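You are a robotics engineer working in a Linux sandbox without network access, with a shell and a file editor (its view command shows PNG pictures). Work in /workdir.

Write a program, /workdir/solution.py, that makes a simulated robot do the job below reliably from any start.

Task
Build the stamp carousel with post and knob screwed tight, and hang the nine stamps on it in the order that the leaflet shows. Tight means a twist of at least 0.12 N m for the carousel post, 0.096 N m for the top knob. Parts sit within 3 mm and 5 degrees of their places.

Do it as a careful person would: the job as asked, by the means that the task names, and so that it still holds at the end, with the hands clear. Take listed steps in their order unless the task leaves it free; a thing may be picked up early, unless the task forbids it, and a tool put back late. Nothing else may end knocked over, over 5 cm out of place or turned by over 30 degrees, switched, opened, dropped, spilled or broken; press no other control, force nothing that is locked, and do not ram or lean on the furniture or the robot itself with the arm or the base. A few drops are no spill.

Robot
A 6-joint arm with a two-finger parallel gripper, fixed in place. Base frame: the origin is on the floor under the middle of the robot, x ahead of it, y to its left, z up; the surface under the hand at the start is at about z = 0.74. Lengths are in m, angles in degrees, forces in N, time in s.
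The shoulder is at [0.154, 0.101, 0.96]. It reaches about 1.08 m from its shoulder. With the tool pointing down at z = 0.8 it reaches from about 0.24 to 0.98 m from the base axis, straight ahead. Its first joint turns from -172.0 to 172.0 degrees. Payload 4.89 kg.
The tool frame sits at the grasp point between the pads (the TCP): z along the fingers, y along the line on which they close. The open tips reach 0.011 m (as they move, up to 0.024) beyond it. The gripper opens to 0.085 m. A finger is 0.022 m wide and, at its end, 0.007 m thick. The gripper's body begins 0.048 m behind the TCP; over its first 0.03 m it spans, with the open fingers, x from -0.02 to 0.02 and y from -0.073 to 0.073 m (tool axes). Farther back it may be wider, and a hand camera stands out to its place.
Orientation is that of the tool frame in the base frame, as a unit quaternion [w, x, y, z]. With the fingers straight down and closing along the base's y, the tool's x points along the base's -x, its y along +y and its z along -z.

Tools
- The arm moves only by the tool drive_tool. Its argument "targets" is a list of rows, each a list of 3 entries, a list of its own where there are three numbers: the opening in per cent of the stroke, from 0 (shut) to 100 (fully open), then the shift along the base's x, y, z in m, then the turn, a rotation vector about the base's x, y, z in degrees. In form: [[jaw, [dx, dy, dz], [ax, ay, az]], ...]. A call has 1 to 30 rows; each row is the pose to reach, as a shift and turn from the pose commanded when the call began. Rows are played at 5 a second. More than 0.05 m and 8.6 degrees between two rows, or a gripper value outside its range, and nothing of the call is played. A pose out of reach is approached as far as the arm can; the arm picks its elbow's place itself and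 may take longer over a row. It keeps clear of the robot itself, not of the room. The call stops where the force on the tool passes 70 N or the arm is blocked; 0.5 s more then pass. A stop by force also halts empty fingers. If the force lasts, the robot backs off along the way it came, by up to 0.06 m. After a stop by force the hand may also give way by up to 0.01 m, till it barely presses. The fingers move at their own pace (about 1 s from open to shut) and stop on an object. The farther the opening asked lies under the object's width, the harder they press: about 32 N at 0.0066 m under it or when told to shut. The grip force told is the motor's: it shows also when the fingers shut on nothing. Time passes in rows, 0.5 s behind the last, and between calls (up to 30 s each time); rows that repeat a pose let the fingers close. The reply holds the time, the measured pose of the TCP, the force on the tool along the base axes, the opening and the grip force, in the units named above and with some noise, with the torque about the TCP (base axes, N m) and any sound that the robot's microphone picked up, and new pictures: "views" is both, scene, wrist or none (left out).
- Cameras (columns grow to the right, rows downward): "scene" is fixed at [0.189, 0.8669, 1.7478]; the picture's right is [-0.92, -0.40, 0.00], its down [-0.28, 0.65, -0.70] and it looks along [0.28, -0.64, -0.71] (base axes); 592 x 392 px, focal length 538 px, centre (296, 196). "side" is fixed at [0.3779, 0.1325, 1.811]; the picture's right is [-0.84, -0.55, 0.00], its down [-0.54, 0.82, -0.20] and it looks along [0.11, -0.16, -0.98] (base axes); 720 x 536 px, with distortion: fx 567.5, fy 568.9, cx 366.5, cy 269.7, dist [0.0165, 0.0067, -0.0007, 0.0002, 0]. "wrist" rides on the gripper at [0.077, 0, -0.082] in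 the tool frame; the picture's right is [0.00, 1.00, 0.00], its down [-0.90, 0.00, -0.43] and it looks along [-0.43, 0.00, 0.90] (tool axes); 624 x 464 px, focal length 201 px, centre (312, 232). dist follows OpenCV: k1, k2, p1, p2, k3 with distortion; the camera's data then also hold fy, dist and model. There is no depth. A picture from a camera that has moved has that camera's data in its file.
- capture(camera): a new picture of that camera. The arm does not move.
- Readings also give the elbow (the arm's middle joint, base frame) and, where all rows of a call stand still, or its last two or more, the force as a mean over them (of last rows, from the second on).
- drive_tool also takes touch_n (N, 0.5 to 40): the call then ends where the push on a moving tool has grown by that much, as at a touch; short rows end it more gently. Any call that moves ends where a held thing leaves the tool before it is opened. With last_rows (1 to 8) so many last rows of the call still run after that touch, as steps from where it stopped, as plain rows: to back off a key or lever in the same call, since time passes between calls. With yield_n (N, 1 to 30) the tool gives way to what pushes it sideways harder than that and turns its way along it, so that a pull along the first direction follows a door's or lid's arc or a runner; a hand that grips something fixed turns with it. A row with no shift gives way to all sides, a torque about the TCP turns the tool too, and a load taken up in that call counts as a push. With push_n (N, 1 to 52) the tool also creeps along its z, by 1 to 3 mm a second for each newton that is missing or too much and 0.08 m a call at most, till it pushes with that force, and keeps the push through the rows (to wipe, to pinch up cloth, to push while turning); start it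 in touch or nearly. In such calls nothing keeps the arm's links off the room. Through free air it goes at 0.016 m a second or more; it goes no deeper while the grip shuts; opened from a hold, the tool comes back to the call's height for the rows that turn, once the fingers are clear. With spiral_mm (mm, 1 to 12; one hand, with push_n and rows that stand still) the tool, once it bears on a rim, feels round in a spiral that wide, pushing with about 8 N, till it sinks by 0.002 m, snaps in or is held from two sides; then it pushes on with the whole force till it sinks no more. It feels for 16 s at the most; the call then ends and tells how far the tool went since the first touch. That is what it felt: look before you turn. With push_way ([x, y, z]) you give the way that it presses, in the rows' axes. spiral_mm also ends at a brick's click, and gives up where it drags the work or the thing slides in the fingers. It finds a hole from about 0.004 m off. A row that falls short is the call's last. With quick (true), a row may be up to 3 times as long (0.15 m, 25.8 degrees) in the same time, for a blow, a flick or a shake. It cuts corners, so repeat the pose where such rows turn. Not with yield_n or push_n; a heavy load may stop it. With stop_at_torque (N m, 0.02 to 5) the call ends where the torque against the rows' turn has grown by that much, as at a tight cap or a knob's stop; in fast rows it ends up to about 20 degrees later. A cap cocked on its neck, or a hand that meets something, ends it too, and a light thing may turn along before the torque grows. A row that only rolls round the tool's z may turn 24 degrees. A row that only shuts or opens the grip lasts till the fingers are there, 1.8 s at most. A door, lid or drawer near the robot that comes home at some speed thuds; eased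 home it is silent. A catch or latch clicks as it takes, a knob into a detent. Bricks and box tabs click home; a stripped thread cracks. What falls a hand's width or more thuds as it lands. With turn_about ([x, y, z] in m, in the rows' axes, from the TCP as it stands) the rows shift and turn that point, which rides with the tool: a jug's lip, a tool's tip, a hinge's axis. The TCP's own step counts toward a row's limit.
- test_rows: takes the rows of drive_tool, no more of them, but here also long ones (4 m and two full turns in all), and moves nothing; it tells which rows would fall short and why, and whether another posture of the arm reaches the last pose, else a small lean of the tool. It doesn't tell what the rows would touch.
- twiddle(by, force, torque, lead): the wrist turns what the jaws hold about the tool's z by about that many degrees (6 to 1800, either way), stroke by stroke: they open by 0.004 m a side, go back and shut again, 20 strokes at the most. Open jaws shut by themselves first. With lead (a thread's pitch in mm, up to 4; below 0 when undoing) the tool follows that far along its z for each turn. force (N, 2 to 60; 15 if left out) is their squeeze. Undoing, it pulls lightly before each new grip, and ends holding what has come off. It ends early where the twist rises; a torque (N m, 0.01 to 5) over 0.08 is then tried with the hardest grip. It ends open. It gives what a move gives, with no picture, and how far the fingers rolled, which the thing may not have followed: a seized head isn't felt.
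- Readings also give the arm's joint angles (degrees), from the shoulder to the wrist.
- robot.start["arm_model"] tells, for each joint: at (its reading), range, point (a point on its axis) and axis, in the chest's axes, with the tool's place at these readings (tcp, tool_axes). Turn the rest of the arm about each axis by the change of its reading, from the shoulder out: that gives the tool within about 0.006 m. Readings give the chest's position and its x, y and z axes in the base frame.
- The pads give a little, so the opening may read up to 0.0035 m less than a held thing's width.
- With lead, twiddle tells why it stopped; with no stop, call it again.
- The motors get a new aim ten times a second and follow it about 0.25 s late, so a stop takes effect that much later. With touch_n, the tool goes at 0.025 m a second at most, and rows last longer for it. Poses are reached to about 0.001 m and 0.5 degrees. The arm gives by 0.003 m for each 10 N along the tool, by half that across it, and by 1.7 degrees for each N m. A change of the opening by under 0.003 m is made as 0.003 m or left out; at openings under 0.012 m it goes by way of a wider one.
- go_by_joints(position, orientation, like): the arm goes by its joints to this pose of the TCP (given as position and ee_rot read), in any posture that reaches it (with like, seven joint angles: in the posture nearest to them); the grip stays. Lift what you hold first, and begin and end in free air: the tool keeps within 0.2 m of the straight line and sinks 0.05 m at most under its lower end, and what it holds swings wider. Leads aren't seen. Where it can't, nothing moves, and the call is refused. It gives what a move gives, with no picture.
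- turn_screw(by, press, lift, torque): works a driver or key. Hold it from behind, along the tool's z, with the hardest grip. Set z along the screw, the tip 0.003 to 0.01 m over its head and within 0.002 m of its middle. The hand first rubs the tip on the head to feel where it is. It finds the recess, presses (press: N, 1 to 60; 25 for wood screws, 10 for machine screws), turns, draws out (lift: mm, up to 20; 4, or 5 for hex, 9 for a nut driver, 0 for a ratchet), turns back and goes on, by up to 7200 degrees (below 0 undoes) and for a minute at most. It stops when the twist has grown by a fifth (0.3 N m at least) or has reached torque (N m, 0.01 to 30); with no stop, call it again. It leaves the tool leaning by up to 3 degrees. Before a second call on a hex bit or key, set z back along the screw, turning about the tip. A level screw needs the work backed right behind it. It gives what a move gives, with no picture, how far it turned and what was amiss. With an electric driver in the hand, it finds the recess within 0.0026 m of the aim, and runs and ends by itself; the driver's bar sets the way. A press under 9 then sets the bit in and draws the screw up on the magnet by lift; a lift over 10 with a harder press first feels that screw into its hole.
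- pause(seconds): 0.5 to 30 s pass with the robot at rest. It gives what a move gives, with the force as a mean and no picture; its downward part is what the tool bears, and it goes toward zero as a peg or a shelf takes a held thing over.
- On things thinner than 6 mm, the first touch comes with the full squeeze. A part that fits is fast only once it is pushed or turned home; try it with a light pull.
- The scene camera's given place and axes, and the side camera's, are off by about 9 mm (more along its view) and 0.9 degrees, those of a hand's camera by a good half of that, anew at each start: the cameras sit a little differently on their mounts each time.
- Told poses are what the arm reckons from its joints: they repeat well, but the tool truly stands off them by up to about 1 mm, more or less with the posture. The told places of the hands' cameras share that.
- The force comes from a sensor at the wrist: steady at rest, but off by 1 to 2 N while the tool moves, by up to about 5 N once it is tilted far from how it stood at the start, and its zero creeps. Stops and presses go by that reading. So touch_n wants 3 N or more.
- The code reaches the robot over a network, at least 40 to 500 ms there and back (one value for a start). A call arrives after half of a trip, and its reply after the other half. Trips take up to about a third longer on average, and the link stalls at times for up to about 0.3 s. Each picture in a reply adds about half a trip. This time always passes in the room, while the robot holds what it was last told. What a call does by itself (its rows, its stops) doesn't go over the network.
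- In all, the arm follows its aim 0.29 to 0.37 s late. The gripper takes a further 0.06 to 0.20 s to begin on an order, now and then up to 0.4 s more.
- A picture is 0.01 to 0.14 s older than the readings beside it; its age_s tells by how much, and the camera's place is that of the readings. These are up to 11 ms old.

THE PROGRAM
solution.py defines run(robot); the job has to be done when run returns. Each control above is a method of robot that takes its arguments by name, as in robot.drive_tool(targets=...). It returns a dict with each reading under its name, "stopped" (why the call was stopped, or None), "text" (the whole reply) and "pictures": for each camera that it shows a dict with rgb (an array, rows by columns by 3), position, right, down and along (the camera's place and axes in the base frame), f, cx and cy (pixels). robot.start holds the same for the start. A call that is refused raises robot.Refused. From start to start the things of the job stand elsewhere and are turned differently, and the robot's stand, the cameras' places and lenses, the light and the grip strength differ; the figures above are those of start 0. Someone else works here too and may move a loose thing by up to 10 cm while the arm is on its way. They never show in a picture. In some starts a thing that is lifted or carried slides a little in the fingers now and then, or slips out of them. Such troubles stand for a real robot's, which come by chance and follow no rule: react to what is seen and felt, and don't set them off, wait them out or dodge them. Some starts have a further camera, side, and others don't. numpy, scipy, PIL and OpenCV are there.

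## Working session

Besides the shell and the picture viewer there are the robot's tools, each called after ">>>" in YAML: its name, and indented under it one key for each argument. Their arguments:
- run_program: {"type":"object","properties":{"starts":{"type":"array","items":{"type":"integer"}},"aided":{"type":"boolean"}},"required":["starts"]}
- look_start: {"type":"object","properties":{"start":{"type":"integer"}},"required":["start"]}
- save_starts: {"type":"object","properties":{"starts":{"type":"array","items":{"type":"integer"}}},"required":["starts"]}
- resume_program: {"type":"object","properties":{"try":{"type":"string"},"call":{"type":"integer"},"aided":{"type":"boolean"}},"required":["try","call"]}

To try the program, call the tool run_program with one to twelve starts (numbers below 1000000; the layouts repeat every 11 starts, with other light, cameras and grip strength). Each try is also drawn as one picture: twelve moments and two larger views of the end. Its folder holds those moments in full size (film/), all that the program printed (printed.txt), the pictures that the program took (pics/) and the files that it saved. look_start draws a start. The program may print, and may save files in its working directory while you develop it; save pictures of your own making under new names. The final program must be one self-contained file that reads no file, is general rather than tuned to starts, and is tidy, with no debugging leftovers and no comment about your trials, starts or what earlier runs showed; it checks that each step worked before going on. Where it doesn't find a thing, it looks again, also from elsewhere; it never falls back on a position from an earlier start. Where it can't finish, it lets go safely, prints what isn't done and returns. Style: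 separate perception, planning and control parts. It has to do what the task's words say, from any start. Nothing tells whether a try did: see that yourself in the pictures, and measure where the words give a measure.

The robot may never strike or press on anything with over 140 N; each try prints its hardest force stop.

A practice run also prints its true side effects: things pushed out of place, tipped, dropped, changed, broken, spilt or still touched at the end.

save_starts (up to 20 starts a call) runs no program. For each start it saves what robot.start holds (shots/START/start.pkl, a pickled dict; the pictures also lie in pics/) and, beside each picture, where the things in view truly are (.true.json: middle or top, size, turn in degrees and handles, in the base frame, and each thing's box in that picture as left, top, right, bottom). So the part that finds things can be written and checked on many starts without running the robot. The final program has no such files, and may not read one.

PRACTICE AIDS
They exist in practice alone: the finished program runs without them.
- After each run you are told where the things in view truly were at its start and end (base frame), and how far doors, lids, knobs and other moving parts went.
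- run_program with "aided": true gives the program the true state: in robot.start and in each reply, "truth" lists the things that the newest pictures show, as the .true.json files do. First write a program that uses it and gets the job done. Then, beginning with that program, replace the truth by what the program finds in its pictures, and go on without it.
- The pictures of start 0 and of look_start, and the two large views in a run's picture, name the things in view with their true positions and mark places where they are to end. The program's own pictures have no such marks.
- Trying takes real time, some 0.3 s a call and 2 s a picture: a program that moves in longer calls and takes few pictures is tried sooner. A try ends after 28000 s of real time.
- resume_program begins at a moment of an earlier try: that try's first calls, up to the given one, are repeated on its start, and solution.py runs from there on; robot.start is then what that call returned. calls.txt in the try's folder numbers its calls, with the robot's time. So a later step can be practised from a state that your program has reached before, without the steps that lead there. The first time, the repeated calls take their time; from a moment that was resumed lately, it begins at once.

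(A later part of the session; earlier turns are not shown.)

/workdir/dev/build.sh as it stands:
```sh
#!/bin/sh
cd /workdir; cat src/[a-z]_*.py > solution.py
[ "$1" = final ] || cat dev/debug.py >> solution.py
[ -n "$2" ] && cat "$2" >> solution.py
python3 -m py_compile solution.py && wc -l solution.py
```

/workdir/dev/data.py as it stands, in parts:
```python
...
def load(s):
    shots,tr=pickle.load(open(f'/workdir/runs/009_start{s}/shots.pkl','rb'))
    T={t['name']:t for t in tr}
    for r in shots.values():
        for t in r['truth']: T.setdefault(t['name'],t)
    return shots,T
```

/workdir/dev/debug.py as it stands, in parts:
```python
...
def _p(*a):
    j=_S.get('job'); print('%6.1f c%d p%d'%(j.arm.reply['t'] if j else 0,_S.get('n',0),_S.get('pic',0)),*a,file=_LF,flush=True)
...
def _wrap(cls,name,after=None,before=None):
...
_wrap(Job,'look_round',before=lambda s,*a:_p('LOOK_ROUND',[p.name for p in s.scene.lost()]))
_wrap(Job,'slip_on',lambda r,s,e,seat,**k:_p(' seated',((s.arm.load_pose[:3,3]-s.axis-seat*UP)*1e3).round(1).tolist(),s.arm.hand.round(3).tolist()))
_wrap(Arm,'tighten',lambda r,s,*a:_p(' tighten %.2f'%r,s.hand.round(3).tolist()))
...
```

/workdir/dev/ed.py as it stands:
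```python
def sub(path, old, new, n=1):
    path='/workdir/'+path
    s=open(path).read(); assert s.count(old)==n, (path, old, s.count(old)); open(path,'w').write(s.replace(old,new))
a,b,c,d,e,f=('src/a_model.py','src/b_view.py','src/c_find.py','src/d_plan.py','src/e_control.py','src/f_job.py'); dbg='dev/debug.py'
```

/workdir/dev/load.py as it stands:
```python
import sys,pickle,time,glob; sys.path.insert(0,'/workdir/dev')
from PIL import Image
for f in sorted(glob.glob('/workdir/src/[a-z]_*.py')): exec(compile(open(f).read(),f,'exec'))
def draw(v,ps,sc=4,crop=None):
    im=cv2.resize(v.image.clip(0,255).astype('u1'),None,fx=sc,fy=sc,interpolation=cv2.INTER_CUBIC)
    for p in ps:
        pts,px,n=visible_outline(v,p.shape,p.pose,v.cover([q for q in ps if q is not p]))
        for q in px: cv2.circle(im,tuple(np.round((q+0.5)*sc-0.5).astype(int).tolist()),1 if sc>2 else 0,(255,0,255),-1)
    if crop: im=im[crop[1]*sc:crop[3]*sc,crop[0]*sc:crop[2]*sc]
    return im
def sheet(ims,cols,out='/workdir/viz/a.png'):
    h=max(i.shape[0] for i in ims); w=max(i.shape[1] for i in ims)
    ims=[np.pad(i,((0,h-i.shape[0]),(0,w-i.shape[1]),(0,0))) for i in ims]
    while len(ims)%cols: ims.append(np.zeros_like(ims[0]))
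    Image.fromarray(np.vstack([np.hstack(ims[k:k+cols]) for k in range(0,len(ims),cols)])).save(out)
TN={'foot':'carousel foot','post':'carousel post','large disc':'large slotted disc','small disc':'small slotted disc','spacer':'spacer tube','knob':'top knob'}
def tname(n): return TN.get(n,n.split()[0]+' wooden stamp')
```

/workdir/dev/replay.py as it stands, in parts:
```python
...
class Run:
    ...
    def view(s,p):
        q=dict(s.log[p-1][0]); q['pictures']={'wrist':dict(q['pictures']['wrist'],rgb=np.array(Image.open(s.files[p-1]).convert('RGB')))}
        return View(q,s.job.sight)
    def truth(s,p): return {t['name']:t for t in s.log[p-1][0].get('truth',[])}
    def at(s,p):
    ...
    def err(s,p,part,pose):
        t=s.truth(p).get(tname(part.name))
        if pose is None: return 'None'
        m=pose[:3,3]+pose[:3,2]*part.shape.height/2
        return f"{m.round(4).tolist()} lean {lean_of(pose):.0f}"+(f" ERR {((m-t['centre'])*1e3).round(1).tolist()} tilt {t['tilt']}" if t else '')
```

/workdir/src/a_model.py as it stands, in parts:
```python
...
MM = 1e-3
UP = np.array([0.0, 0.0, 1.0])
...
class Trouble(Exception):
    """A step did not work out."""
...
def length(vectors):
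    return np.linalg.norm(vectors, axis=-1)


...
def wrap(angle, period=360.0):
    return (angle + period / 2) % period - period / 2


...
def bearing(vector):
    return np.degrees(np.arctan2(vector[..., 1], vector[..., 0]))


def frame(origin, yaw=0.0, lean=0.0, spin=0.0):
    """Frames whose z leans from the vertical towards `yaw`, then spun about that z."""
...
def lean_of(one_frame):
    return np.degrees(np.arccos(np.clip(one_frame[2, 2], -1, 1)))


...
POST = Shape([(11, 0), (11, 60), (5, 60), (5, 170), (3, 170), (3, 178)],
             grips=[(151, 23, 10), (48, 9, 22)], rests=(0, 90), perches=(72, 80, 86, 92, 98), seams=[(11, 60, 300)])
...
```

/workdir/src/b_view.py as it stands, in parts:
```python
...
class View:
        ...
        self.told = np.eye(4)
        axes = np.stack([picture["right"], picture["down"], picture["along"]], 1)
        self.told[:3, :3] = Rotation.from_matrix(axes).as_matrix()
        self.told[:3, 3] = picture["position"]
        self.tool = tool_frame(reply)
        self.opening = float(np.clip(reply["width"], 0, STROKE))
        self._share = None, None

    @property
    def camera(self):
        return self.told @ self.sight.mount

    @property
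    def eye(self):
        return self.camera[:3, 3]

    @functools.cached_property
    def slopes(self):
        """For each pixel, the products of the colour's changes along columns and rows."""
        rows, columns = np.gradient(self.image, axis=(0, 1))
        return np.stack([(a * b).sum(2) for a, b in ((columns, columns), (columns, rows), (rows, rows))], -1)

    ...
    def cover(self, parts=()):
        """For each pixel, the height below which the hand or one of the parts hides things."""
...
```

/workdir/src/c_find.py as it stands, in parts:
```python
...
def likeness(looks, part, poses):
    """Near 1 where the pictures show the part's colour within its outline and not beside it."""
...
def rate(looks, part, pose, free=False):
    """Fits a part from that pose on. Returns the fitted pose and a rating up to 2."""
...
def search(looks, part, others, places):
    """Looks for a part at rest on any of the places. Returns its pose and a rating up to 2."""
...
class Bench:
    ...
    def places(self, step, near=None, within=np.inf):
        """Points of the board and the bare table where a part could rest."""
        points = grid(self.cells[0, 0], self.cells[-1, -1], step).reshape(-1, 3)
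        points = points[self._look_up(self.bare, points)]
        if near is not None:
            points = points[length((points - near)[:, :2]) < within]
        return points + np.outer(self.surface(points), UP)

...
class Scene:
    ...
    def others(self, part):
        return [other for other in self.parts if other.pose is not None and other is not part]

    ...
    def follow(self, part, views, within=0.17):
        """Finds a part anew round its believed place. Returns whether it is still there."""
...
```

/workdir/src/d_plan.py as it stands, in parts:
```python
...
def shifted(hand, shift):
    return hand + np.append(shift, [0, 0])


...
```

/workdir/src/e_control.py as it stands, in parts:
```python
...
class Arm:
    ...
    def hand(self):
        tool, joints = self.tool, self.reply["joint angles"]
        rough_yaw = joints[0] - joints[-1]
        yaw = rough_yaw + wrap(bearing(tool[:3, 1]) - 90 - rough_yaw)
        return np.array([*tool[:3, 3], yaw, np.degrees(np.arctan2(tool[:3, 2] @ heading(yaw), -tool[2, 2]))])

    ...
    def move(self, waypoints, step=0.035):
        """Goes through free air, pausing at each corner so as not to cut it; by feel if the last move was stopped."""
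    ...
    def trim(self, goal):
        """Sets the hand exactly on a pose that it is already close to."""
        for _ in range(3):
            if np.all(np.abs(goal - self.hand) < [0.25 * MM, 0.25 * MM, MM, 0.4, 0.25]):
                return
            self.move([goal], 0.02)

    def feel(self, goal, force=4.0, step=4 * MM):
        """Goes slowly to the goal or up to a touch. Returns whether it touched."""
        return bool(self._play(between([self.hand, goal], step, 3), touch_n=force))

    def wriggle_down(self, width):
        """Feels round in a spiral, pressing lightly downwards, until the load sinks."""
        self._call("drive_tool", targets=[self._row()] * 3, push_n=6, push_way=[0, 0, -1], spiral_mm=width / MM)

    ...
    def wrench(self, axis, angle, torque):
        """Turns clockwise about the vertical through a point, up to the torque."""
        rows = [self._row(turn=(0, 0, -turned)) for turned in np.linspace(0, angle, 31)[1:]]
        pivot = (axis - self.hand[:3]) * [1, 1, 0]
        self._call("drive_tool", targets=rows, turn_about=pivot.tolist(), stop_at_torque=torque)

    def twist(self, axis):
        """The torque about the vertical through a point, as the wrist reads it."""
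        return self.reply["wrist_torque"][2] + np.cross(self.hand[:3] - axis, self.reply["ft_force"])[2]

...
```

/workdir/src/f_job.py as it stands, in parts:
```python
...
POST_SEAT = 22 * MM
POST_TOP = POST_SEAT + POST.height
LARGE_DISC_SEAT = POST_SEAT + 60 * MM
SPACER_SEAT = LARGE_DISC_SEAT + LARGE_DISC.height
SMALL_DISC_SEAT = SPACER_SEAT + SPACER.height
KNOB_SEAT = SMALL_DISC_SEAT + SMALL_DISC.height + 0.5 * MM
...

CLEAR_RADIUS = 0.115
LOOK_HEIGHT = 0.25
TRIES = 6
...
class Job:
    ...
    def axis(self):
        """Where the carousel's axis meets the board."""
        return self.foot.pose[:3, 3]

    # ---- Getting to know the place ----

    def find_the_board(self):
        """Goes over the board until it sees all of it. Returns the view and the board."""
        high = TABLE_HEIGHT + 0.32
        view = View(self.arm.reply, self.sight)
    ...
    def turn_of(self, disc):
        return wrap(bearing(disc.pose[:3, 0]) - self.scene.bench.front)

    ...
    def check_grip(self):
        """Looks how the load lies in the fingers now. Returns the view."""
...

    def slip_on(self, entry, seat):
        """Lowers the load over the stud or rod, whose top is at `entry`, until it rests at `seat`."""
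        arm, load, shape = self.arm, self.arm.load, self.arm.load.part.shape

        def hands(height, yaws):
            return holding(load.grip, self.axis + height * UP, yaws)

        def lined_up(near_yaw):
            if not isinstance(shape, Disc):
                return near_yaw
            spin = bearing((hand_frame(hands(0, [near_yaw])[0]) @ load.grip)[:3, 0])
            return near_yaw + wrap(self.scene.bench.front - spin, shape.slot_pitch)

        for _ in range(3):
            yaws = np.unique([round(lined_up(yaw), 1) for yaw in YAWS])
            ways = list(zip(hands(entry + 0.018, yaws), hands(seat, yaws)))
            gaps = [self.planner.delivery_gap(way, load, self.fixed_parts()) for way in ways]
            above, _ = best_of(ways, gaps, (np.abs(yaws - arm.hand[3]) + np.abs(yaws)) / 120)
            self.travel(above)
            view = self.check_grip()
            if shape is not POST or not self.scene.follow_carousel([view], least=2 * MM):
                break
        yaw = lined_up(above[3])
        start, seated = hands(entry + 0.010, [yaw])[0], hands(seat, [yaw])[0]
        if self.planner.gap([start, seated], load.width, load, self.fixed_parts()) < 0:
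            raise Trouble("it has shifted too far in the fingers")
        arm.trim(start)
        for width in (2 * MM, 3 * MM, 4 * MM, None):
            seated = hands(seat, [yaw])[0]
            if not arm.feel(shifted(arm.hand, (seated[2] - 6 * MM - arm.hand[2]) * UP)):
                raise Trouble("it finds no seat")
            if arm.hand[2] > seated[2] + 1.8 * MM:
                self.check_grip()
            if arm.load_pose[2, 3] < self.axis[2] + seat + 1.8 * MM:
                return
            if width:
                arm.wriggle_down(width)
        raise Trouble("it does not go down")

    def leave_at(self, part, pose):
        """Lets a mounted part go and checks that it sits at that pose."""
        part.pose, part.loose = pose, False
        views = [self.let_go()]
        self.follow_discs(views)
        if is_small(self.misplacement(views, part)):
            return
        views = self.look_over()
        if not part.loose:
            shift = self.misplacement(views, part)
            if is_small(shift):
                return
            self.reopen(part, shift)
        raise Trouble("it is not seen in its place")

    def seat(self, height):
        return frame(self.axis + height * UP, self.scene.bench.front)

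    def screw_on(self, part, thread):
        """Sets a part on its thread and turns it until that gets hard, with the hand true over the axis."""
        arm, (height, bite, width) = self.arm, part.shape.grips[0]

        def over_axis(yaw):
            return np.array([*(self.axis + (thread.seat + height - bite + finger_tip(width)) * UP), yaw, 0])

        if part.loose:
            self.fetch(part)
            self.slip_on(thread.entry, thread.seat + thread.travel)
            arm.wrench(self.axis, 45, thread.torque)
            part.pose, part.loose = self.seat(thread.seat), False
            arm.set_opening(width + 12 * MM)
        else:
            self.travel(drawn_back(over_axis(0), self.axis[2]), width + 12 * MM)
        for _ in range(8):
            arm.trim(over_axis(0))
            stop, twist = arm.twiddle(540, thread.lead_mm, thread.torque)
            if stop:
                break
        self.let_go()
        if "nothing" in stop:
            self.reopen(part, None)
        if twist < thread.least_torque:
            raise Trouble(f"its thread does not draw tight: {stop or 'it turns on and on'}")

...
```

```bash
cd /workdir; cp -r src dev/src_v5; python3 - <<'EOF'
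exec(open('/workdir/dev/ed.py').read())
sub(f,'''    def slip_on(self, entry, seat):
        """Lowers the load over the stud or rod, whose top is at `entry`, until it rests at `seat`."""
''','''    def line_up(self, entry, seat):
        """Brings the load upright over the stud or rod whose top is at `entry`, to go down to `seat`."""
''')
sub(f,'''        def lined_up(near_yaw):
''','''        def facing_front(near_yaw):
''')
sub(f,"return near_yaw + wrap(self.scene.bench.front - spin, shape.slot_pitch)","return near_yaw + wrap(self.front - spin, shape.slot_pitch)")
sub(f,"round(lined_up(yaw), 1)","round(facing_front(yaw), 1)")
sub(f,"yaw = lined_up(above[3])","yaw = facing_front(above[3])")
sub(f,'''        arm.trim(start)
        for width in (2 * MM, 3 * MM, 4 * MM, None):
            seated = hands(seat, [yaw])[0]
            if not arm.feel(shifted(arm.hand, (seated[2] - 6 * MM - arm.hand[2]) * UP)):
                raise Trouble("it finds no seat")
            if arm.hand[2] > seated[2] + 1.8 * MM:
                self.check_grip()
            if arm.load_pose[2, 3] < self.axis[2] + seat + 1.8 * MM:
                return
            if width:
                arm.wriggle_down(width)
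        raise Trouble("it does not go down")
''','''        arm.trim(start)

    def lower(self, seat, force=4.0):
        """Lowers the load until it touches. Returns its height over the board there."""
        def height():
            return self.arm.load_pose[2, 3] - self.axis[2]

        if not self.arm.feel(shifted(self.arm.hand, (seat - 6 * MM - height()) * UP), force):
            raise Trouble("it finds no seat")
        if height() > seat + SEATED:
            self.check_grip()
        return height()

    def slip_on(self, seat):
        """Lowers the load over the rod until it rests at `seat`."""
        self.line_up(POST_TOP, seat)
        unstrained, height = self.arm.force, self.lower(seat)
        for width in (2 * MM, 3 * MM, 4 * MM, 4 * MM):
            if height < seat + SEATED:
                break
            if height > ROD_SHOULDER - 4 * MM:
                self.arm.wriggle_down(width)
            else:
                self.arm.give_way(unstrained)
            height = self.lower(seat, 6.0)
        if height > seat + SEATED:
            raise Trouble("it does not go down")

    def start_thread(self, thread):
        """Sets the load on its thread and turns it a little, until a light pull shows that the thread has taken."""
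        arm, seat = self.arm, thread.seat + thread.travel
        for width in (None, None, 3 * MM, 4 * MM):
            self.line_up(thread.entry, seat)
            unstrained = arm.force
            self.lower(seat)
            if width:
                arm.wriggle_down(width)
            arm.give_way(unstrained)
            arm.wrench(self.axis, 45, thread.torque)
            if arm.feel(shifted(arm.hand, 4 * MM * UP), 4.0, MM):
                return
            arm.move([shifted(arm.hand, 0.015 * UP)], 0.01)
        raise Trouble("its thread does not take")
''')
sub(f,'''            self.slip_on(thread.entry, thread.seat + thread.travel)
            arm.wrench(self.axis, 45, thread.torque)
''','''            self.start_thread(thread)
''')
for s in('LARGE_DISC_SEAT','SPACER_SEAT','SMALL_DISC_SEAT'): sub(f,f"self.slip_on(POST_TOP, {s})",f"self.slip_on({s})")
sub(f,"POST_TOP = POST_SEAT + POST.height\n","POST_TOP = POST_SEAT + POST.height\nROD_SHOULDER = POST_TOP - 8 * MM\n")
sub(f,"CLEAR_RADIUS = 0.115\n","SEATED = 1.8 * MM\nFOOT_CREEP = 0.6  # Degrees by which tightening takes the foot along.\nCLEAR_RADIUS = 0.115\n")
sub(f,'''        return self.foot.pose[:3, 3]
''','''        return self.foot.pose[:3, 3]

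    @property
    def front(self):
        """The bearing of the carousel's side that faces the reader."""
        return self.scene.bench.front - FOOT_CREEP
''')
sub(f,"wrap(bearing(disc.pose[:3, 0]) - self.scene.bench.front)","wrap(bearing(disc.pose[:3, 0]) - self.front)")
sub(f,"frame(self.axis + height * UP, self.scene.bench.front)","frame(self.axis + height * UP, self.front)")
sub(e,'''    @property
    def load_pose(self):''','''    @property
    def force(self):
        return np.array(self.reply["ft_force"])

    @property
    def load_pose(self):''')
sub(e,'''    def wriggle_down(self''','''    def give_way(self, unstrained):
        """Steps aside the way that the hand is pushed, given the force that it read in free air."""
        push = (self.force - unstrained) * [1, 1, 0]
        if length(push) > 2.5:
            self.move([shifted(self.hand, 0.3 * MM * push)], 0.01)

    def wriggle_down(self''')
sub(e,'np.cross(self.hand[:3] - axis, self.reply["ft_force"])','np.cross(self.hand[:3] - axis, self.force)')
sub(dbg,"_wrap(Job,'slip_on',lambda r,s,e,seat,**k:","_wrap(Arm,'give_way',before=lambda s,u:_p('  give_way',(s.force-u).round(1)))\n_wrap(Job,'start_thread',lambda r,s,t:_p(' threaded',((s.arm.load_pose[:3,3]-s.axis-t.entry*UP)*1e3).round(1).tolist(),s.arm.force))\n_wrap(Job,'slip_on',lambda r,s,seat,**k:")
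EOF
sh dev/build.sh; python3 -c "import solution"; rm -f log.txt; cat > dev/k8.py <<'EOF'
exec(open('/workdir/dev/replay.py').read())
import re
for n,p in pickle.load(open('dev/kcases.pkl','rb')):
    r=Run(n); j=r.at(p); k=r.P['knob']; v=r.view(p); t=r.truth(p)['top knob']
    looks=[(v,v.cover(j.scene.others(k)))]
    q,s=search(looks,k,j.scene.others(k),r.bench.places(3*MM,np.array(t['centre']),0.1))
    if q is None or s<1.6 or abs(lean_of(q)-t['tilt'])>5: print(n,p,'%.2f'%s,r.err(p,k,q))
EOF
python3 dev/k8.py
```

```text
2371 solution.py
026_start58 50 1.95 [0.8226, -0.238, 0.7588] lean 0 ERR [-1.4, 0.0, -0.2] tilt 180
026_start58 55 1.70 [0.647, -0.1953, 0.7588] lean 0 ERR [-1.0, 0.7, -2.2] tilt 90
026_start58 56 1.68 [0.6479, -0.197, 0.7596] lean 66 ERR [-0.1, -1.0, -1.4] tilt 90
026_start63 42 1.65 [0.6421, -0.3808, 0.7588] lean 66 ERR [3.1, -2.8, -0.2] tilt 0
027_start57 97 1.68 [0.6069, -0.4192, 0.7591] lean 66 ERR [-0.1, 2.8, 0.1] tilt 0
027_start65 111 1.22 [0.6853, -0.1322, 0.7594] lean 66 ERR [-1.7, -0.2, 0.4] tilt 63
027_start65 114 1.52 [0.6862, -0.1323, 0.7596] lean 66 ERR [-0.8, -0.3, 0.6] tilt 63
027_start66 97 1.55 [0.6455, -0.3197, 0.7576] lean 0 ERR [-0.5, 0.3, -1.4] tilt 0
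028_start74 58 1.56 [0.6417, -0.3763, 0.7589] lean 66 ERR [2.7, 1.7, -0.1] tilt 0
028_start74 64 1.71 [0.6541, -0.1768, 0.7589] lean 66 ERR [3.1, 1.2, -0.1] tilt 0
028_start77 59 1.58 [0.647, -0.3206, 0.7588] lean 0 ERR [1.0, 0.4, -0.2] tilt 0
```

```bash
cd /workdir; cat > dev/k6.py <<'EOF'
exec(open('/workdir/dev/replay.py').read())
for n,p in (('028_start74',58),('028_start74',64),('026_start63',42),('027_start57',97),('028_start77',59),('028_start71',52)):
    r=Run(n); j=r.at(p); k=r.P['knob']; v=r.view(p); t=r.truth(p)['top knob']['centre']
    looks=[(v,v.cover(j.scene.others(k)))]
    pose,s=rate(looks,k,frame(np.array(t)-0.013*UP)); print(n,p,'%.2f'%s,likeness(looks,k,pose[None]).round(2),r.err(p,k,pose),'dist %.3f'%length(v.eye-k.middle))
    q,s=search(looks,k,j.scene.others(k),r.bench.places(3*MM,np.array(t),0.1)); print('   search %.2f'%s,likeness(looks,k,q[None]).round(2),r.err(p,k,q))
r=Run('028_start74'); j=r.at(58); k=r.P['knob']; j.scene.upset=True
print(j.scene.follow(k,[r.view(58),r.view(59)]),r.err(59,k,k.pose))
EOF
python3 dev/k6.py
```

```text
028_start74 58 1.46 [0.81] [0.6389, -0.3781, 0.7588] lean 0 ERR [-0.1, -0.1, -0.2] tilt 0 dist 0.188
   search 1.56 [0.87] [0.6417, -0.3763, 0.7589] lean 66 ERR [2.7, 1.7, -0.1] tilt 0
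028_start74 64 1.70 [0.88] [0.6509, -0.1779, 0.7588] lean 0 ERR [-0.1, 0.1, -0.2] tilt 0 dist 0.188
   search 1.71 [0.91] [0.6541, -0.1768, 0.7589] lean 66 ERR [3.1, 1.2, -0.1] tilt 0
026_start63 42 1.78 [0.91] [0.6391, -0.3796, 0.7588] lean 0 ERR [0.1, -1.6, -0.2] tilt 0 dist 0.188
   search 1.65 [0.95] [0.6421, -0.3808, 0.7588] lean 66 ERR [3.1, -2.8, -0.2] tilt 0
027_start57 97 1.66 [0.98] [0.6058, -0.4237, 0.7588] lean 0 ERR [-1.2, -1.7, -0.2] tilt 0 dist 0.199
   search 1.68 [0.98] [0.6069, -0.4192, 0.7591] lean 66 ERR [-0.1, 2.8, 0.1] tilt 0
028_start77 59 1.59 [0.9] [0.647, -0.3206, 0.7588] lean 0 ERR [1.0, 0.4, -0.2] tilt 0 dist 0.196
   search 1.58 [0.9] [0.647, -0.3206, 0.7588] lean 0 ERR [1.0, 0.4, -0.2] tilt 0
028_start71 52 1.68 [0.82] [0.5422, -0.1667, 0.7588] lean 0 ERR [-0.8, 0.3, -0.2] tilt 0 dist 0.189
   search 1.68 [0.82] [0.5422, -0.1667, 0.7588] lean 0 ERR [-0.8, 0.3, -0.2] tilt 0
True [0.639, -0.3779, 0.7584] lean 0 ERR [0.0, 0.1, -0.6] tilt 0
```

>>> run_program:
  starts: [82,83,84,85,86,87,88,89,90,91,92]
  aided: true

```text
start 82: the program ran to its end; ended at 1234 s after 420 calls; force stops 0; side effects: none; picture: runs/030_start82/film.png
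truly, at the start (base frame, m): spacer tube middle [0.494, 0.1, 0.781], turned -139.0 degrees; large slotted disc middle [0.683, 0.152, 0.756], turned -90.0 degrees; red wooden stamp middle [0.487, -0.226, 0.78], turned -72.0 degrees; orange wooden stamp middle [0.524, 0.156, 0.78], turned -94.0 degrees; yellow wooden stamp middle [0.664, -0.45, 0.753], turned 11.0 degrees; green wooden stamp middle [0.563, 0.266, 0.78], turned 167.0 degrees; blue wooden stamp middle [0.545, 0.001, 0.78], turned 26.0 degrees; small slotted disc middle [0.524, -0.39, 0.756], turned 46.0 degrees; pink wooden stamp middle [0.552, 0.066, 0.78], turned 52.0 degrees; purple wooden stamp middle [0.784, -0.31, 0.78], turned -105.0 degrees; teal wooden stamp middle [0.772, -0.116, 0.78], turned -92.0 degrees; white wooden stamp middle [0.695, 0.29, 0.78], turned -65.0 degrees; carousel post middle [0.742, -0.163, 0.835], turned -90.0 degrees; top knob middle [0.543, -0.167, 0.759], turned 90.0 degrees; carousel foot middle [0.647, -0.048, 0.761], turned -90.0 degrees; green work board middle [0.637, -0.048, 0.748], turned -90.0 degrees
truly, at the end (base frame, m): spacer tube middle [0.646, -0.047, 0.883], turned -141.0 degrees; large slotted disc middle [0.646, -0.048, 0.838], turned 124.0 degrees; red wooden stamp middle [0.577, -0.046, 0.819], turned -134.0 degrees; orange wooden stamp middle [0.623, -0.114, 0.819], turned -162.0 degrees; yellow wooden stamp middle [0.702, -0.09, 0.819], turned 156.0 degrees; green wooden stamp middle [0.704, -0.008, 0.819], turned 98.0 degrees; blue wooden stamp middle [0.627, 0.019, 0.819], turned -37.0 degrees; small slotted disc middle [0.646, -0.048, 0.928], turned 90.0 degrees; pink wooden stamp middle [0.6, -0.047, 0.909], turned -39.0 degrees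; purple wooden stamp middle [0.646, -0.094, 0.909], turned -15.0 degrees; teal wooden stamp middle [0.693, -0.048, 0.909], turned -168.0 degrees; white wooden stamp middle [0.647, -0.001, 0.909], turned -22.0 degrees; carousel post middle [0.647, -0.048, 0.857], turned -91.0 degrees; top knob middle [0.647, -0.048, 0.952], turned 71.0 degrees; carousel foot middle [0.647, -0.048, 0.761], turned -91.0 degrees; green work board middle [0.637, -0.048, 0.748], turned -90.0 degrees
knob: the fingers did not close on it.
The carousel is built and all nine stamps hang on it.

start 83: the program ran to its end; ended at 1270 s after 375 calls; force stops 0; side effects: none; picture: runs/030_start83/film.png
truly, at the start (base frame, m): spacer tube middle [0.862, 0.042, 0.781], turned -90.0 degrees; large slotted disc middle [0.817, 0.19, 0.756], turned -4.0 degrees; red wooden stamp middle [0.662, -0.151, 0.78], turned -149.0 degrees; orange wooden stamp middle [0.61, 0.172, 0.78], turned 23.0 degrees; yellow wooden stamp middle [0.862, -0.11, 0.78], turned -36.0 degrees; green wooden stamp middle [0.818, 0.06, 0.78], turned -113.0 degrees; blue wooden stamp middle [0.658, -0.257, 0.78], turned 59.0 degrees; small slotted disc middle [0.787, -0.273, 0.756], turned -90.0 degrees; pink wooden stamp middle [0.658, 0.198, 0.78], turned -2.0 degrees; purple wooden stamp middle [0.586, -0.334, 0.78], turned 71.0 degrees; teal wooden stamp middle [0.65, -0.01, 0.78], turned -158.0 degrees; white wooden stamp middle [0.695, 0.27, 0.78], turned -90.0 degrees; carousel post middle [0.842, -0.163, 0.835], turned -90.0 degrees; top knob middle [0.874, -0.393, 0.759], turned -145.0 degrees; carousel foot middle [0.747, -0.048, 0.761], turned -90.0 degrees; green work board middle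 [0.737, -0.048, 0.748], turned -90.0 degrees
truly, at the end (base frame, m): spacer tube middle [0.747, -0.049, 0.883], turned -92.0 degrees; large slotted disc middle [0.747, -0.049, 0.838], turned -19.0 degrees; red wooden stamp middle [0.677, -0.048, 0.819], turned 135.0 degrees; orange wooden stamp middle [0.724, -0.116, 0.819], turned -71.0 degrees; yellow wooden stamp middle [0.803, -0.091, 0.819], turned 151.0 degrees; green wooden stamp middle [0.804, -0.009, 0.819], turned -155.0 degrees; blue wooden stamp middle [0.726, 0.018, 0.819], turned -120.0 degrees; small slotted disc middle [0.748, -0.049, 0.928], turned -92.0 degrees; pink wooden stamp middle [0.7, -0.047, 0.909], turned -96.0 degrees; purple wooden stamp middle [0.745, -0.095, 0.909], turned 158.0 degrees; teal wooden stamp middle [0.793, -0.051, 0.909], turned 100.0 degrees; white wooden stamp middle [0.749, -0.003, 0.909], turned -135.0 degrees; carousel post middle [0.747, -0.049, 0.857], turned -76.0 degrees; top knob middle [0.747, -0.049, 0.952], turned -143.0 degrees; carousel foot middle [0.747, -0.049, 0.761], turned -91.0 degrees; green work board middle [0.737, -0.048, 0.748], turned -90.0 degrees
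The carousel is built and all nine stamps hang on it.

start 84: the program ran to its end; ended at 1590 s after 539 calls; force stops 0; side effects: none; picture: runs/030_start84/film.png
truly, at the start (base frame, m): spacer tube middle [0.854, 0.139, 0.781], turned -171.0 degrees; large slotted disc middle [0.788, 0.31, 0.756], turned -71.0 degrees; red wooden stamp middle [0.836, -0.349, 0.753], turned -170.0 degrees; orange wooden stamp middle [0.597, 0.202, 0.78], turned -35.0 degrees; yellow wooden stamp middle [0.632, -0.086, 0.78], turned 116.0 degrees; green wooden stamp middle [0.627, 0.347, 0.78], turned -90.0 degrees; blue wooden stamp middle [0.72, -0.352, 0.753], turned -177.0 degrees; small slotted disc middle [0.749, -0.201, 0.756], turned -6.0 degrees; pink wooden stamp middle [0.631, 0.269, 0.78], turned -114.0 degrees; purple wooden stamp middle [0.656, -0.342, 0.753], turned -2.0 degrees; teal wooden stamp middle [0.619, 0.045, 0.78], turned -98.0 degrees; white wooden stamp middle [0.625, 0.111, 0.78], turned 32.0 degrees; carousel post middle [0.842, -0.063, 0.835], turned -90.0 degrees; top knob middle [0.867, 0.03, 0.759], turned -21.0 degrees; carousel foot middle [0.747, 0.052, 0.761], turned -90.0 degrees; green work board middle [0.737, 0.052, 0.748], turned -90.0 degrees
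truly, at the end (base frame, m): spacer tube middle [0.747, 0.052, 0.883], turned -172.0 degrees; large slotted disc middle [0.747, 0.052, 0.838], turned -18.0 degrees; red wooden stamp middle [0.677, 0.052, 0.819], turned -171.0 degrees; orange wooden stamp middle [0.725, -0.015, 0.819], turned -97.0 degrees; green wooden stamp middle [0.803, 0.093, 0.819], turned -112.0 degrees; blue wooden stamp middle [0.725, 0.118, 0.819], turned -149.0 degrees; small slotted disc middle [0.747, 0.051, 0.928], turned -1.0 degrees; pink wooden stamp middle [0.701, 0.052, 0.909], turned -24.0 degrees; purple wooden stamp middle [0.746, 0.005, 0.909], turned -12.0 degrees; teal wooden stamp middle [0.794, 0.05, 0.909], turned -23.0 degrees; white wooden stamp middle [0.748, 0.097, 0.909], turned -52.0 degrees; carousel post middle [0.747, 0.051, 0.857], turned -91.0 degrees; top knob middle [0.747, 0.051, 0.952], turned 85.0 degrees; carousel foot middle [0.747, 0.051, 0.761], turned -90.0 degrees; green work board middle [0.737, 0.052, 0.748], turned -90.0 degrees
knob: the fingers did not close on it.
knob: there is no room to take it.
The carousel is built and all nine stamps hang on it.

start 85: the program ran to its end; ended at 1391 s after 427 calls; force stops 0; side effects: none; picture: runs/030_start85/film.png
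truly, at the start (base frame, m): spacer tube middle [0.862, 0.042, 0.781], turned -90.0 degrees; large slotted disc middle [0.783, 0.152, 0.756], turned -90.0 degrees; red wooden stamp middle [0.591, -0.169, 0.78], turned 169.0 degrees; orange wooden stamp middle [0.608, 0.051, 0.78], turned -60.0 degrees; yellow wooden stamp middle [0.679, -0.184, 0.78], turned 149.0 degrees; green wooden stamp middle [0.657, 0.079, 0.78], turned 104.0 degrees; blue wooden stamp middle [0.597, -0.002, 0.78], turned -146.0 degrees; small slotted disc middle [0.787, -0.273, 0.756], turned -90.0 degrees; pink wooden stamp middle [0.663, 0.132, 0.78], turned 73.0 degrees; purple wooden stamp middle [0.844, -0.451, 0.753], turned 6.0 degrees; teal wooden stamp middle [0.885, -0.179, 0.78], turned -30.0 degrees; white wooden stamp middle [0.81, 0.354, 0.753], turned -179.0 degrees; carousel post middle [0.842, -0.163, 0.835], turned -90.0 degrees; top knob middle [0.639, -0.378, 0.759], turned 106.0 degrees; carousel foot middle [0.747, -0.048, 0.761], turned -90.0 degrees; green work board middle [0.737, -0.048, 0.748], turned -90.0 degrees
truly, at the end (base frame, m): spacer tube middle [0.746, -0.049, 0.883], turned -74.0 degrees; large slotted disc middle [0.747, -0.049, 0.838], turned -91.0 degrees; red wooden stamp middle [0.676, -0.047, 0.819], turned 107.0 degrees; orange wooden stamp middle [0.723, -0.115, 0.819], turned -124.0 degrees; yellow wooden stamp middle [0.802, -0.091, 0.819], turned 63.0 degrees; green wooden stamp middle [0.804, -0.009, 0.819], turned 63.0 degrees; blue wooden stamp middle [0.726, 0.018, 0.819], turned 23.0 degrees; small slotted disc middle [0.747, -0.049, 0.928], turned -90.0 degrees; pink wooden stamp middle [0.7, -0.049, 0.909], turned 163.0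 degrees; purple wooden stamp middle [0.746, -0.095, 0.909], turned -77.0 degrees; teal wooden stamp middle [0.792, -0.049, 0.909], turned -121.0 degrees; white wooden stamp middle [0.747, -0.002, 0.909], turned 167.0 degrees; carousel post middle [0.747, -0.049, 0.857], turned 150.0 degrees; top knob middle [0.747, -0.049, 0.952], turned 15.0 degrees; carousel foot middle [0.747, -0.049, 0.761], turned -91.0 degrees; green work board middle [0.737, -0.048, 0.748], turned -90.0 degrees
The carousel is built and all nine stamps hang on it.

start 86: the program ran to its end; ended at 1305 s after 406 calls; force stops 0; side effects: none; picture: runs/030_start86/film.png
truly, at the start (base frame, m): spacer tube middle [0.862, 0.042, 0.781], turned -90.0 degrees; large slotted disc middle [0.783, 0.152, 0.756], turned -90.0 degrees; red wooden stamp middle [0.632, -0.084, 0.78], turned -39.0 degrees; orange wooden stamp middle [0.638, 0.042, 0.78], turned -41.0 degrees; yellow wooden stamp middle [0.679, -0.337, 0.78], turned -101.0 degrees; green wooden stamp middle [0.627, 0.247, 0.78], turned -90.0 degrees; blue wooden stamp middle [0.871, -0.008, 0.78], turned -2.0 degrees; small slotted disc middle [0.834, -0.259, 0.756], turned 1.0 degrees; pink wooden stamp middle [0.612, 0.142, 0.78], turned 169.0 degrees; purple wooden stamp middle [0.69, -0.243, 0.78], turned -85.0 degrees; teal wooden stamp middle [0.588, 0.093, 0.78], turned 83.0 degrees; white wooden stamp middle [0.669, 0.346, 0.753], turned 3.0 degrees; carousel post middle [0.842, -0.163, 0.835], turned -90.0 degrees; top knob middle [0.889, -0.384, 0.759], turned 106.0 degrees; carousel foot middle [0.747, -0.048, 0.761], turned -90.0 degrees; green work board middle [0.737, -0.048, 0.748],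 turned -90.0 degrees
truly, at the end (base frame, m): spacer tube middle [0.748, -0.047, 0.883], turned -109.0 degrees; large slotted disc middle [0.748, -0.046, 0.838], turned -90.0 degrees; red wooden stamp middle [0.678, -0.046, 0.819], turned -116.0 degrees; orange wooden stamp middle [0.726, -0.113, 0.819], turned -103.0 degrees; yellow wooden stamp middle [0.804, -0.088, 0.819], turned 177.0 degrees; green wooden stamp middle [0.804, -0.005, 0.819], turned -115.0 degrees; blue wooden stamp middle [0.726, 0.02, 0.819], turned -119.0 degrees; small slotted disc middle [0.748, -0.047, 0.928], turned -1.0 degrees; pink wooden stamp middle [0.702, -0.046, 0.909], turned 78.0 degrees; purple wooden stamp middle [0.747, -0.093, 0.909], turned 5.0 degrees; teal wooden stamp middle [0.794, -0.048, 0.909], turned -10.0 degrees; white wooden stamp middle [0.749, 0.0, 0.909], turned 14.0 degrees; carousel post middle [0.747, -0.047, 0.857], turned -91.0 degrees; top knob middle [0.747, -0.047, 0.952], turned 105.0 degrees; carousel foot middle [0.747, -0.047, 0.761], turned -91.0 degrees; green work board middle [0.737, -0.048, 0.748], turned -90.0 degrees
The carousel is built and all nine stamps hang on it.

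start 87: the program ran to its end; ended at 1239 s after 403 calls; force stops 0; side effects: none; picture: runs/030_start87/film.png
truly, at the start (base frame, m): spacer tube middle [0.912, -0.008, 0.781], turned -90.0 degrees; large slotted disc middle [0.833, 0.102, 0.756], turned -90.0 degrees; red wooden stamp middle [0.92, -0.287, 0.78], turned -24.0 degrees; orange wooden stamp middle [0.712, 0.029, 0.78], turned -146.0 degrees; yellow wooden stamp middle [0.659, -0.301, 0.78], turned 99.0 degrees; green wooden stamp middle [0.649, 0.216, 0.78], turned -115.0 degrees; blue wooden stamp middle [0.908, -0.433, 0.78], turned -84.0 degrees; small slotted disc middle [0.784, -0.268, 0.756], turned -6.0 degrees; pink wooden stamp middle [0.668, 0.15, 0.78], turned -36.0 degrees; purple wooden stamp middle [0.688, -0.231, 0.78], turned -84.0 degrees; teal wooden stamp middle [0.672, -0.177, 0.78], turned -163.0 degrees; white wooden stamp middle [0.741, 0.234, 0.78], turned 24.0 degrees; carousel post middle [0.892, -0.213, 0.835], turned -90.0 degrees; top knob middle [0.935, -0.366, 0.759], turned -79.0 degrees
truly, at the end (base frame, m): spacer tube middle [0.797, -0.097, 0.883], turned -74.0 degrees; large slotted disc middle [0.798, -0.097, 0.838], turned -92.0 degrees; red wooden stamp middle [0.727, -0.095, 0.819], turned -83.0 degrees; orange wooden stamp middle [0.773, -0.163, 0.819], turned 149.0 degrees; yellow wooden stamp middle [0.852, -0.14, 0.819], turned 17.0 degrees; green wooden stamp middle [0.855, -0.058, 0.819], turned -175.0 degrees; blue wooden stamp middle [0.777, -0.03, 0.819], turned 81.0 degrees; small slotted disc middle [0.797, -0.097, 0.928], turned 0.0 degrees; pink wooden stamp middle [0.751, -0.098, 0.909], turned -125.0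 degrees; purple wooden stamp middle [0.796, -0.144, 0.909], turned 6.0 degrees; teal wooden stamp middle [0.843, -0.097, 0.909], turned 105.0 degrees; white wooden stamp middle [0.797, -0.051, 0.909], turned 111.0 degrees; carousel post middle [0.797, -0.098, 0.857], turned -91.0 degrees; top knob middle [0.797, -0.098, 0.952], turned -82.0 degrees; carousel foot middle [0.797, -0.098, 0.761], turned -91.0 degrees; green work board middle [0.787, -0.098, 0.748], turned -90.0 degrees
The carousel is built and all nine stamps hang on it.

start 88: the program ran to its end; ended at 1426 s after 434 calls; force stops 0; side effects: none; picture: runs/030_start88/film.png
truly, at the start (base frame, m): spacer tube middle [0.712, 0.092, 0.781], turned -90.0 degrees; large slotted disc middle [0.633, 0.202, 0.756], turned -90.0 degrees; red wooden stamp middle [0.557, -0.108, 0.78], turned 58.0 degrees; orange wooden stamp middle [0.497, 0.116, 0.78], turned 59.0 degrees; yellow wooden stamp middle [0.703, -0.398, 0.753], turned 177.0 degrees; green wooden stamp middle [0.494, 0.282, 0.78], turned -44.0 degrees; blue wooden stamp middle [0.44, 0.064, 0.78], turned -35.0 degrees; small slotted disc middle [0.637, -0.223, 0.756], turned -90.0 degrees; pink wooden stamp middle [0.517, 0.221, 0.78], turned 25.0 degrees; purple wooden stamp middle [0.467, -0.27, 0.78], turned -5.0 degrees; teal wooden stamp middle [0.499, -0.078, 0.78], turned -98.0 degrees; white wooden stamp middle [0.435, 0.35, 0.78], turned -32.0 degrees; carousel post middle [0.692, -0.113, 0.835], turned -90.0 degrees; top knob middle [0.653, -0.371, 0.753], turned -159.0 degrees
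truly, at the end (base frame, m): spacer tube middle [0.596, 0.002, 0.883], turned -107.0 degrees; large slotted disc middle [0.597, 0.003, 0.838], turned -18.0 degrees; red wooden stamp middle [0.526, 0.003, 0.819], turned 8.0 degrees; orange wooden stamp middle [0.575, -0.064, 0.819], turned -7.0 degrees; yellow wooden stamp middle [0.653, -0.04, 0.819], turned 65.0 degrees; green wooden stamp middle [0.654, 0.043, 0.819], turned -68.0 degrees; blue wooden stamp middle [0.576, 0.069, 0.819], turned -45.0 degrees; small slotted disc middle [0.597, 0.002, 0.928], turned -90.0 degrees; pink wooden stamp middle [0.55, 0.002, 0.909], turned -65.0 degrees; purple wooden stamp middle [0.596, -0.044, 0.909], turned 84.0 degrees; teal wooden stamp middle [0.643, 0.001, 0.909], turned 171.0 degrees; white wooden stamp middle [0.597, 0.048, 0.909], turned 13.0 degrees; carousel post middle [0.597, 0.002, 0.857], turned -91.0 degrees; top knob middle [0.597, 0.002, 0.952], turned -99.0 degrees; carousel foot middle [0.597, 0.002, 0.761], turned -91.0 degrees; green work board middle [0.587, 0.002, 0.748], turned -90.0 degrees
red stamp: it slipped out of the fingers.
The carousel is built and all nine stamps hang on it.

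start 89: the program ran to its end; ended at 1183 s after 393 calls; force stops 0; side effects: none; picture: runs/030_start89/film.png
truly, at the start (base frame, m): spacer tube middle [0.812, -0.008, 0.781], turned -90.0 degrees; large slotted disc middle [0.733, 0.102, 0.756], turned -90.0 degrees; red wooden stamp middle [0.807, -0.436, 0.78], turned 59.0 degrees; orange wooden stamp middle [0.616, 0.001, 0.78], turned -39.0 degrees; yellow wooden stamp middle [0.618, -0.217, 0.78], turned -64.0 degrees; green wooden stamp middle [0.577, 0.197, 0.78], turned -90.0 degrees; blue wooden stamp middle [0.543, -0.211, 0.78], turned -96.0 degrees; small slotted disc middle [0.737, -0.323, 0.756], turned -90.0 degrees; pink wooden stamp middle [0.597, 0.139, 0.78], turned 31.0 degrees; purple wooden stamp middle [0.831, -0.316, 0.78], turned 2.0 degrees; teal wooden stamp middle [0.602, -0.1, 0.78], turned 74.0 degrees; white wooden stamp middle [0.536, 0.145, 0.78], turned 61.0 degrees; carousel post middle [0.792, -0.213, 0.835], turned -90.0 degrees; top knob middle [0.747, -0.431, 0.759], turned 116.0 degrees; carousel foot middle [0.697, -0.098, 0.761], turned -90.0 degrees; green work board middle [0.687, -0.098, 0.748], turned -90.0 degrees
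truly, at the end (base frame, m): spacer tube middle [0.697, -0.097, 0.883], turned -107.0 degrees; large slotted disc middle [0.697, -0.097, 0.838], turned -91.0 degrees; red wooden stamp middle [0.627, -0.095, 0.819], turned -4.0 degrees; orange wooden stamp middle [0.674, -0.163, 0.819], turned -95.0 degrees; yellow wooden stamp middle [0.753, -0.139, 0.819], turned -140.0 degrees; green wooden stamp middle [0.754, -0.056, 0.819], turned -117.0 degrees; blue wooden stamp middle [0.676, -0.03, 0.819], turned -153.0 degrees; small slotted disc middle [0.697, -0.097, 0.928], turned -91.0 degrees; pink wooden stamp middle [0.65, -0.096, 0.909], turned -60.0 degrees; purple wooden stamp middle [0.696, -0.143, 0.909], turned 92.0 degrees; teal wooden stamp middle [0.743, -0.098, 0.909], turned -14.0 degrees; white wooden stamp middle [0.698, -0.05, 0.909], turned 12.0 degrees; carousel post middle [0.697, -0.097, 0.857], turned -76.0 degrees; top knob middle [0.697, -0.097, 0.952], turned 116.0 degrees; carousel foot middle [0.697, -0.097, 0.761], turned -91.0 degrees; green work board middle [0.687, -0.098, 0.748], turned -90.0 degrees
large disc: it slipped out of the fingers.
The carousel is built and all nine stamps hang on it.

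start 90: the program ran to its end; ended at 1199 s after 365 calls; force stops 0; side effects: none; picture: runs/030_start90/film.png
truly, at the start (base frame, m): spacer tube middle [0.58, -0.012, 0.781], turned -80.0 degrees; large slotted disc middle [0.683, 0.102, 0.756], turned -90.0 degrees; red wooden stamp middle [0.485, -0.336, 0.78], turned 100.0 degrees; orange wooden stamp middle [0.511, 0.013, 0.78], turned -4.0 degrees; yellow wooden stamp middle [0.595, -0.269, 0.78], turned -22.0 degrees; green wooden stamp middle [0.527, 0.197, 0.78], turned -90.0 degrees; blue wooden stamp middle [0.791, -0.271, 0.78], turned 59.0 degrees; small slotted disc middle [0.687, -0.323, 0.756], turned -90.0 degrees; pink wooden stamp middle [0.517, 0.073, 0.78], turned -160.0 degrees; purple wooden stamp middle [0.56, -0.339, 0.78], turned 15.0 degrees; teal wooden stamp middle [0.519, -0.215, 0.78], turned 156.0 degrees; white wooden stamp middle [0.604, 0.243, 0.78], turned -177.0 degrees; carousel post middle [0.742, -0.213, 0.835], turned -90.0 degrees; top knob middle [0.773, -0.098, 0.759], turned 154.0 degrees; carousel foot middle [0.647, -0.098, 0.761], turned -90.0 degrees; green work board middle [0.637, -0.098, 0.748], turned -90.0 degrees
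truly, at the end (base frame, m): spacer tube middle [0.646, -0.098, 0.883], turned -74.0 degrees; large slotted disc middle [0.647, -0.098, 0.838], turned -90.0 degrees; red wooden stamp middle [0.577, -0.099, 0.819], turned 26.0 degrees; orange wooden stamp middle [0.625, -0.165, 0.819], turned 129.0 degrees; yellow wooden stamp middle [0.704, -0.139, 0.819], turned 69.0 degrees; green wooden stamp middle [0.703, -0.057, 0.819], turned -160.0 degrees; blue wooden stamp middle [0.625, -0.032, 0.819], turned -12.0 degrees; small slotted disc middle [0.647, -0.099, 0.928], turned -91.0 degrees; pink wooden stamp middle [0.601, -0.098, 0.909], turned 107.0 degrees; purple wooden stamp middle [0.646, -0.145, 0.909], turned 103.0 degrees; teal wooden stamp middle [0.693, -0.1, 0.909], turned 58.0 degrees; white wooden stamp middle [0.648, -0.052, 0.909], turned 135.0 degrees; carousel post middle [0.647, -0.098, 0.857], turned -75.0 degrees; top knob middle [0.647, -0.098, 0.952], turned 111.0 degrees; carousel foot middle [0.647, -0.098, 0.761], turned -91.0 degrees; green work board middle [0.637, -0.098, 0.748], turned -90.0 degrees
The carousel is built and all nine stamps hang on it.

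start 91: the program ran to its end; ended at 1189 s after 398 calls; force stops 0; side effects: none; picture: runs/030_start91/film.png
truly, at the start (base frame, m): spacer tube middle [0.641, 0.104, 0.781], turned -158.0 degrees; large slotted disc middle [0.792, 0.217, 0.756], turned -138.0 degrees; red wooden stamp middle [0.885, -0.119, 0.78], turned 111.0 degrees; orange wooden stamp middle [0.647, 0.054, 0.78], turned 149.0 degrees; yellow wooden stamp middle [0.65, -0.115, 0.78], turned 109.0 degrees; green wooden stamp middle [0.602, 0.247, 0.78], turned 176.0 degrees; blue wooden stamp middle [0.595, -0.17, 0.78], turned 168.0 degrees; small slotted disc middle [0.704, -0.216, 0.756], turned -12.0 degrees; pink wooden stamp middle [0.593, 0.145, 0.78], turned -137.0 degrees; purple wooden stamp middle [0.732, -0.336, 0.78], turned 155.0 degrees; teal wooden stamp middle [0.6, -0.291, 0.78], turned -134.0 degrees; white wooden stamp middle [0.6, 0.295, 0.78], turned 92.0 degrees; carousel post middle [0.842, -0.163, 0.835], turned -90.0 degrees; top knob middle [0.881, -0.32, 0.759], turned 14.0 degrees
truly, at the end (base frame, m): spacer tube middle [0.746, -0.046, 0.883], turned -158.0 degrees; large slotted disc middle [0.747, -0.047, 0.838], turned -163.0 degrees; red wooden stamp middle [0.676, -0.045, 0.819], turned 50.0 degrees; orange wooden stamp middle [0.724, -0.112, 0.819], turned 85.0 degrees; yellow wooden stamp middle [0.803, -0.088, 0.819], turned 21.0 degrees; green wooden stamp middle [0.804, -0.006, 0.819], turned 115.0 degrees; blue wooden stamp middle [0.726, 0.021, 0.819], turned 5.0 degrees; small slotted disc middle [0.746, -0.046, 0.928], turned 0.0 degrees; pink wooden stamp middle [0.699, -0.046, 0.909], turned 134.0 degrees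; purple wooden stamp middle [0.746, -0.092, 0.909], turned 63.0 degrees; teal wooden stamp middle [0.792, -0.046, 0.909], turned 136.0 degrees; white wooden stamp middle [0.746, 0.001, 0.909], turned 46.0 degrees; carousel post middle [0.747, -0.047, 0.857], turned -95.0 degrees; top knob middle [0.747, -0.047, 0.952], turned 12.0 degrees; carousel foot middle [0.747, -0.047, 0.761], turned -91.0 degrees; green work board middle [0.737, -0.048, 0.748], turned -90.0 degrees
post: it slipped out of the fingers.
small disc: the fingers did not close on it.
The carousel is built and all nine stamps hang on it.

start 92: the program ran to its end; ended at 1222 s after 389 calls; force stops 0; side effects: none; picture: runs/030_start92/film.png
truly, at the start (base frame, m): spacer tube middle [0.523, 0.273, 0.781], turned -42.0 degrees; large slotted disc middle [0.683, 0.252, 0.756], turned -90.0 degrees; red wooden stamp middle [0.486, -0.06, 0.78], turned -114.0 degrees; orange wooden stamp middle [0.537, 0.217, 0.78], turned -90.0 degrees; yellow wooden stamp middle [0.57, -0.045, 0.78], turned -117.0 degrees; green wooden stamp middle [0.527, 0.347, 0.78], turned -90.0 degrees; blue wooden stamp middle [0.759, 0.088, 0.78], turned -79.0 degrees; small slotted disc middle [0.648, -0.271, 0.756], turned -60.0 degrees; pink wooden stamp middle [0.515, 0.128, 0.78], turned 33.0 degrees; purple wooden stamp middle [0.523, -0.291, 0.78], turned -137.0 degrees; teal wooden stamp middle [0.493, 0.037, 0.78], turned -169.0 degrees; white wooden stamp middle [0.622, 0.393, 0.78], turned 165.0 degrees; carousel post middle [0.742, -0.063, 0.835], turned -90.0 degrees; top knob middle [0.781, -0.32, 0.753], turned 66.0 degrees; carousel foot middle [0.647, 0.052, 0.761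], turned -90.0 degrees; green work board middle [0.637, 0.052, 0.748], turned -90.0 degrees
truly, at the end (base frame, m): spacer tube middle [0.646, 0.051, 0.883], turned -41.0 degrees; large slotted disc middle [0.646, 0.052, 0.838], turned 54.0 degrees; red wooden stamp middle [0.577, 0.052, 0.819], turned -173.0 degrees; orange wooden stamp middle [0.625, -0.015, 0.819], turned -154.0 degrees; yellow wooden stamp middle [0.703, 0.01, 0.819], turned 162.0 degrees; green wooden stamp middle [0.704, 0.092, 0.819], turned -160.0 degrees; blue wooden stamp middle [0.626, 0.118, 0.819], turned -153.0 degrees; small slotted disc middle [0.647, 0.052, 0.928], turned -91.0 degrees; pink wooden stamp middle [0.601, 0.051, 0.909], turned -57.0 degrees; purple wooden stamp middle [0.646, 0.004, 0.909], turned -46.0 degrees; teal wooden stamp middle [0.692, 0.051, 0.909], turned 102.0 degrees; white wooden stamp middle [0.647, 0.098, 0.909], turned 119.0 degrees; carousel post middle [0.647, 0.052, 0.857], turned -90.0 degrees; top knob middle [0.647, 0.052, 0.952], turned 111.0 degrees; carousel foot middle [0.647, 0.052, 0.761], turned -90.0 degrees; green work board middle [0.637, 0.052, 0.748], turned -90.0 degrees
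The carousel is built and all nine stamps hang on it.
```

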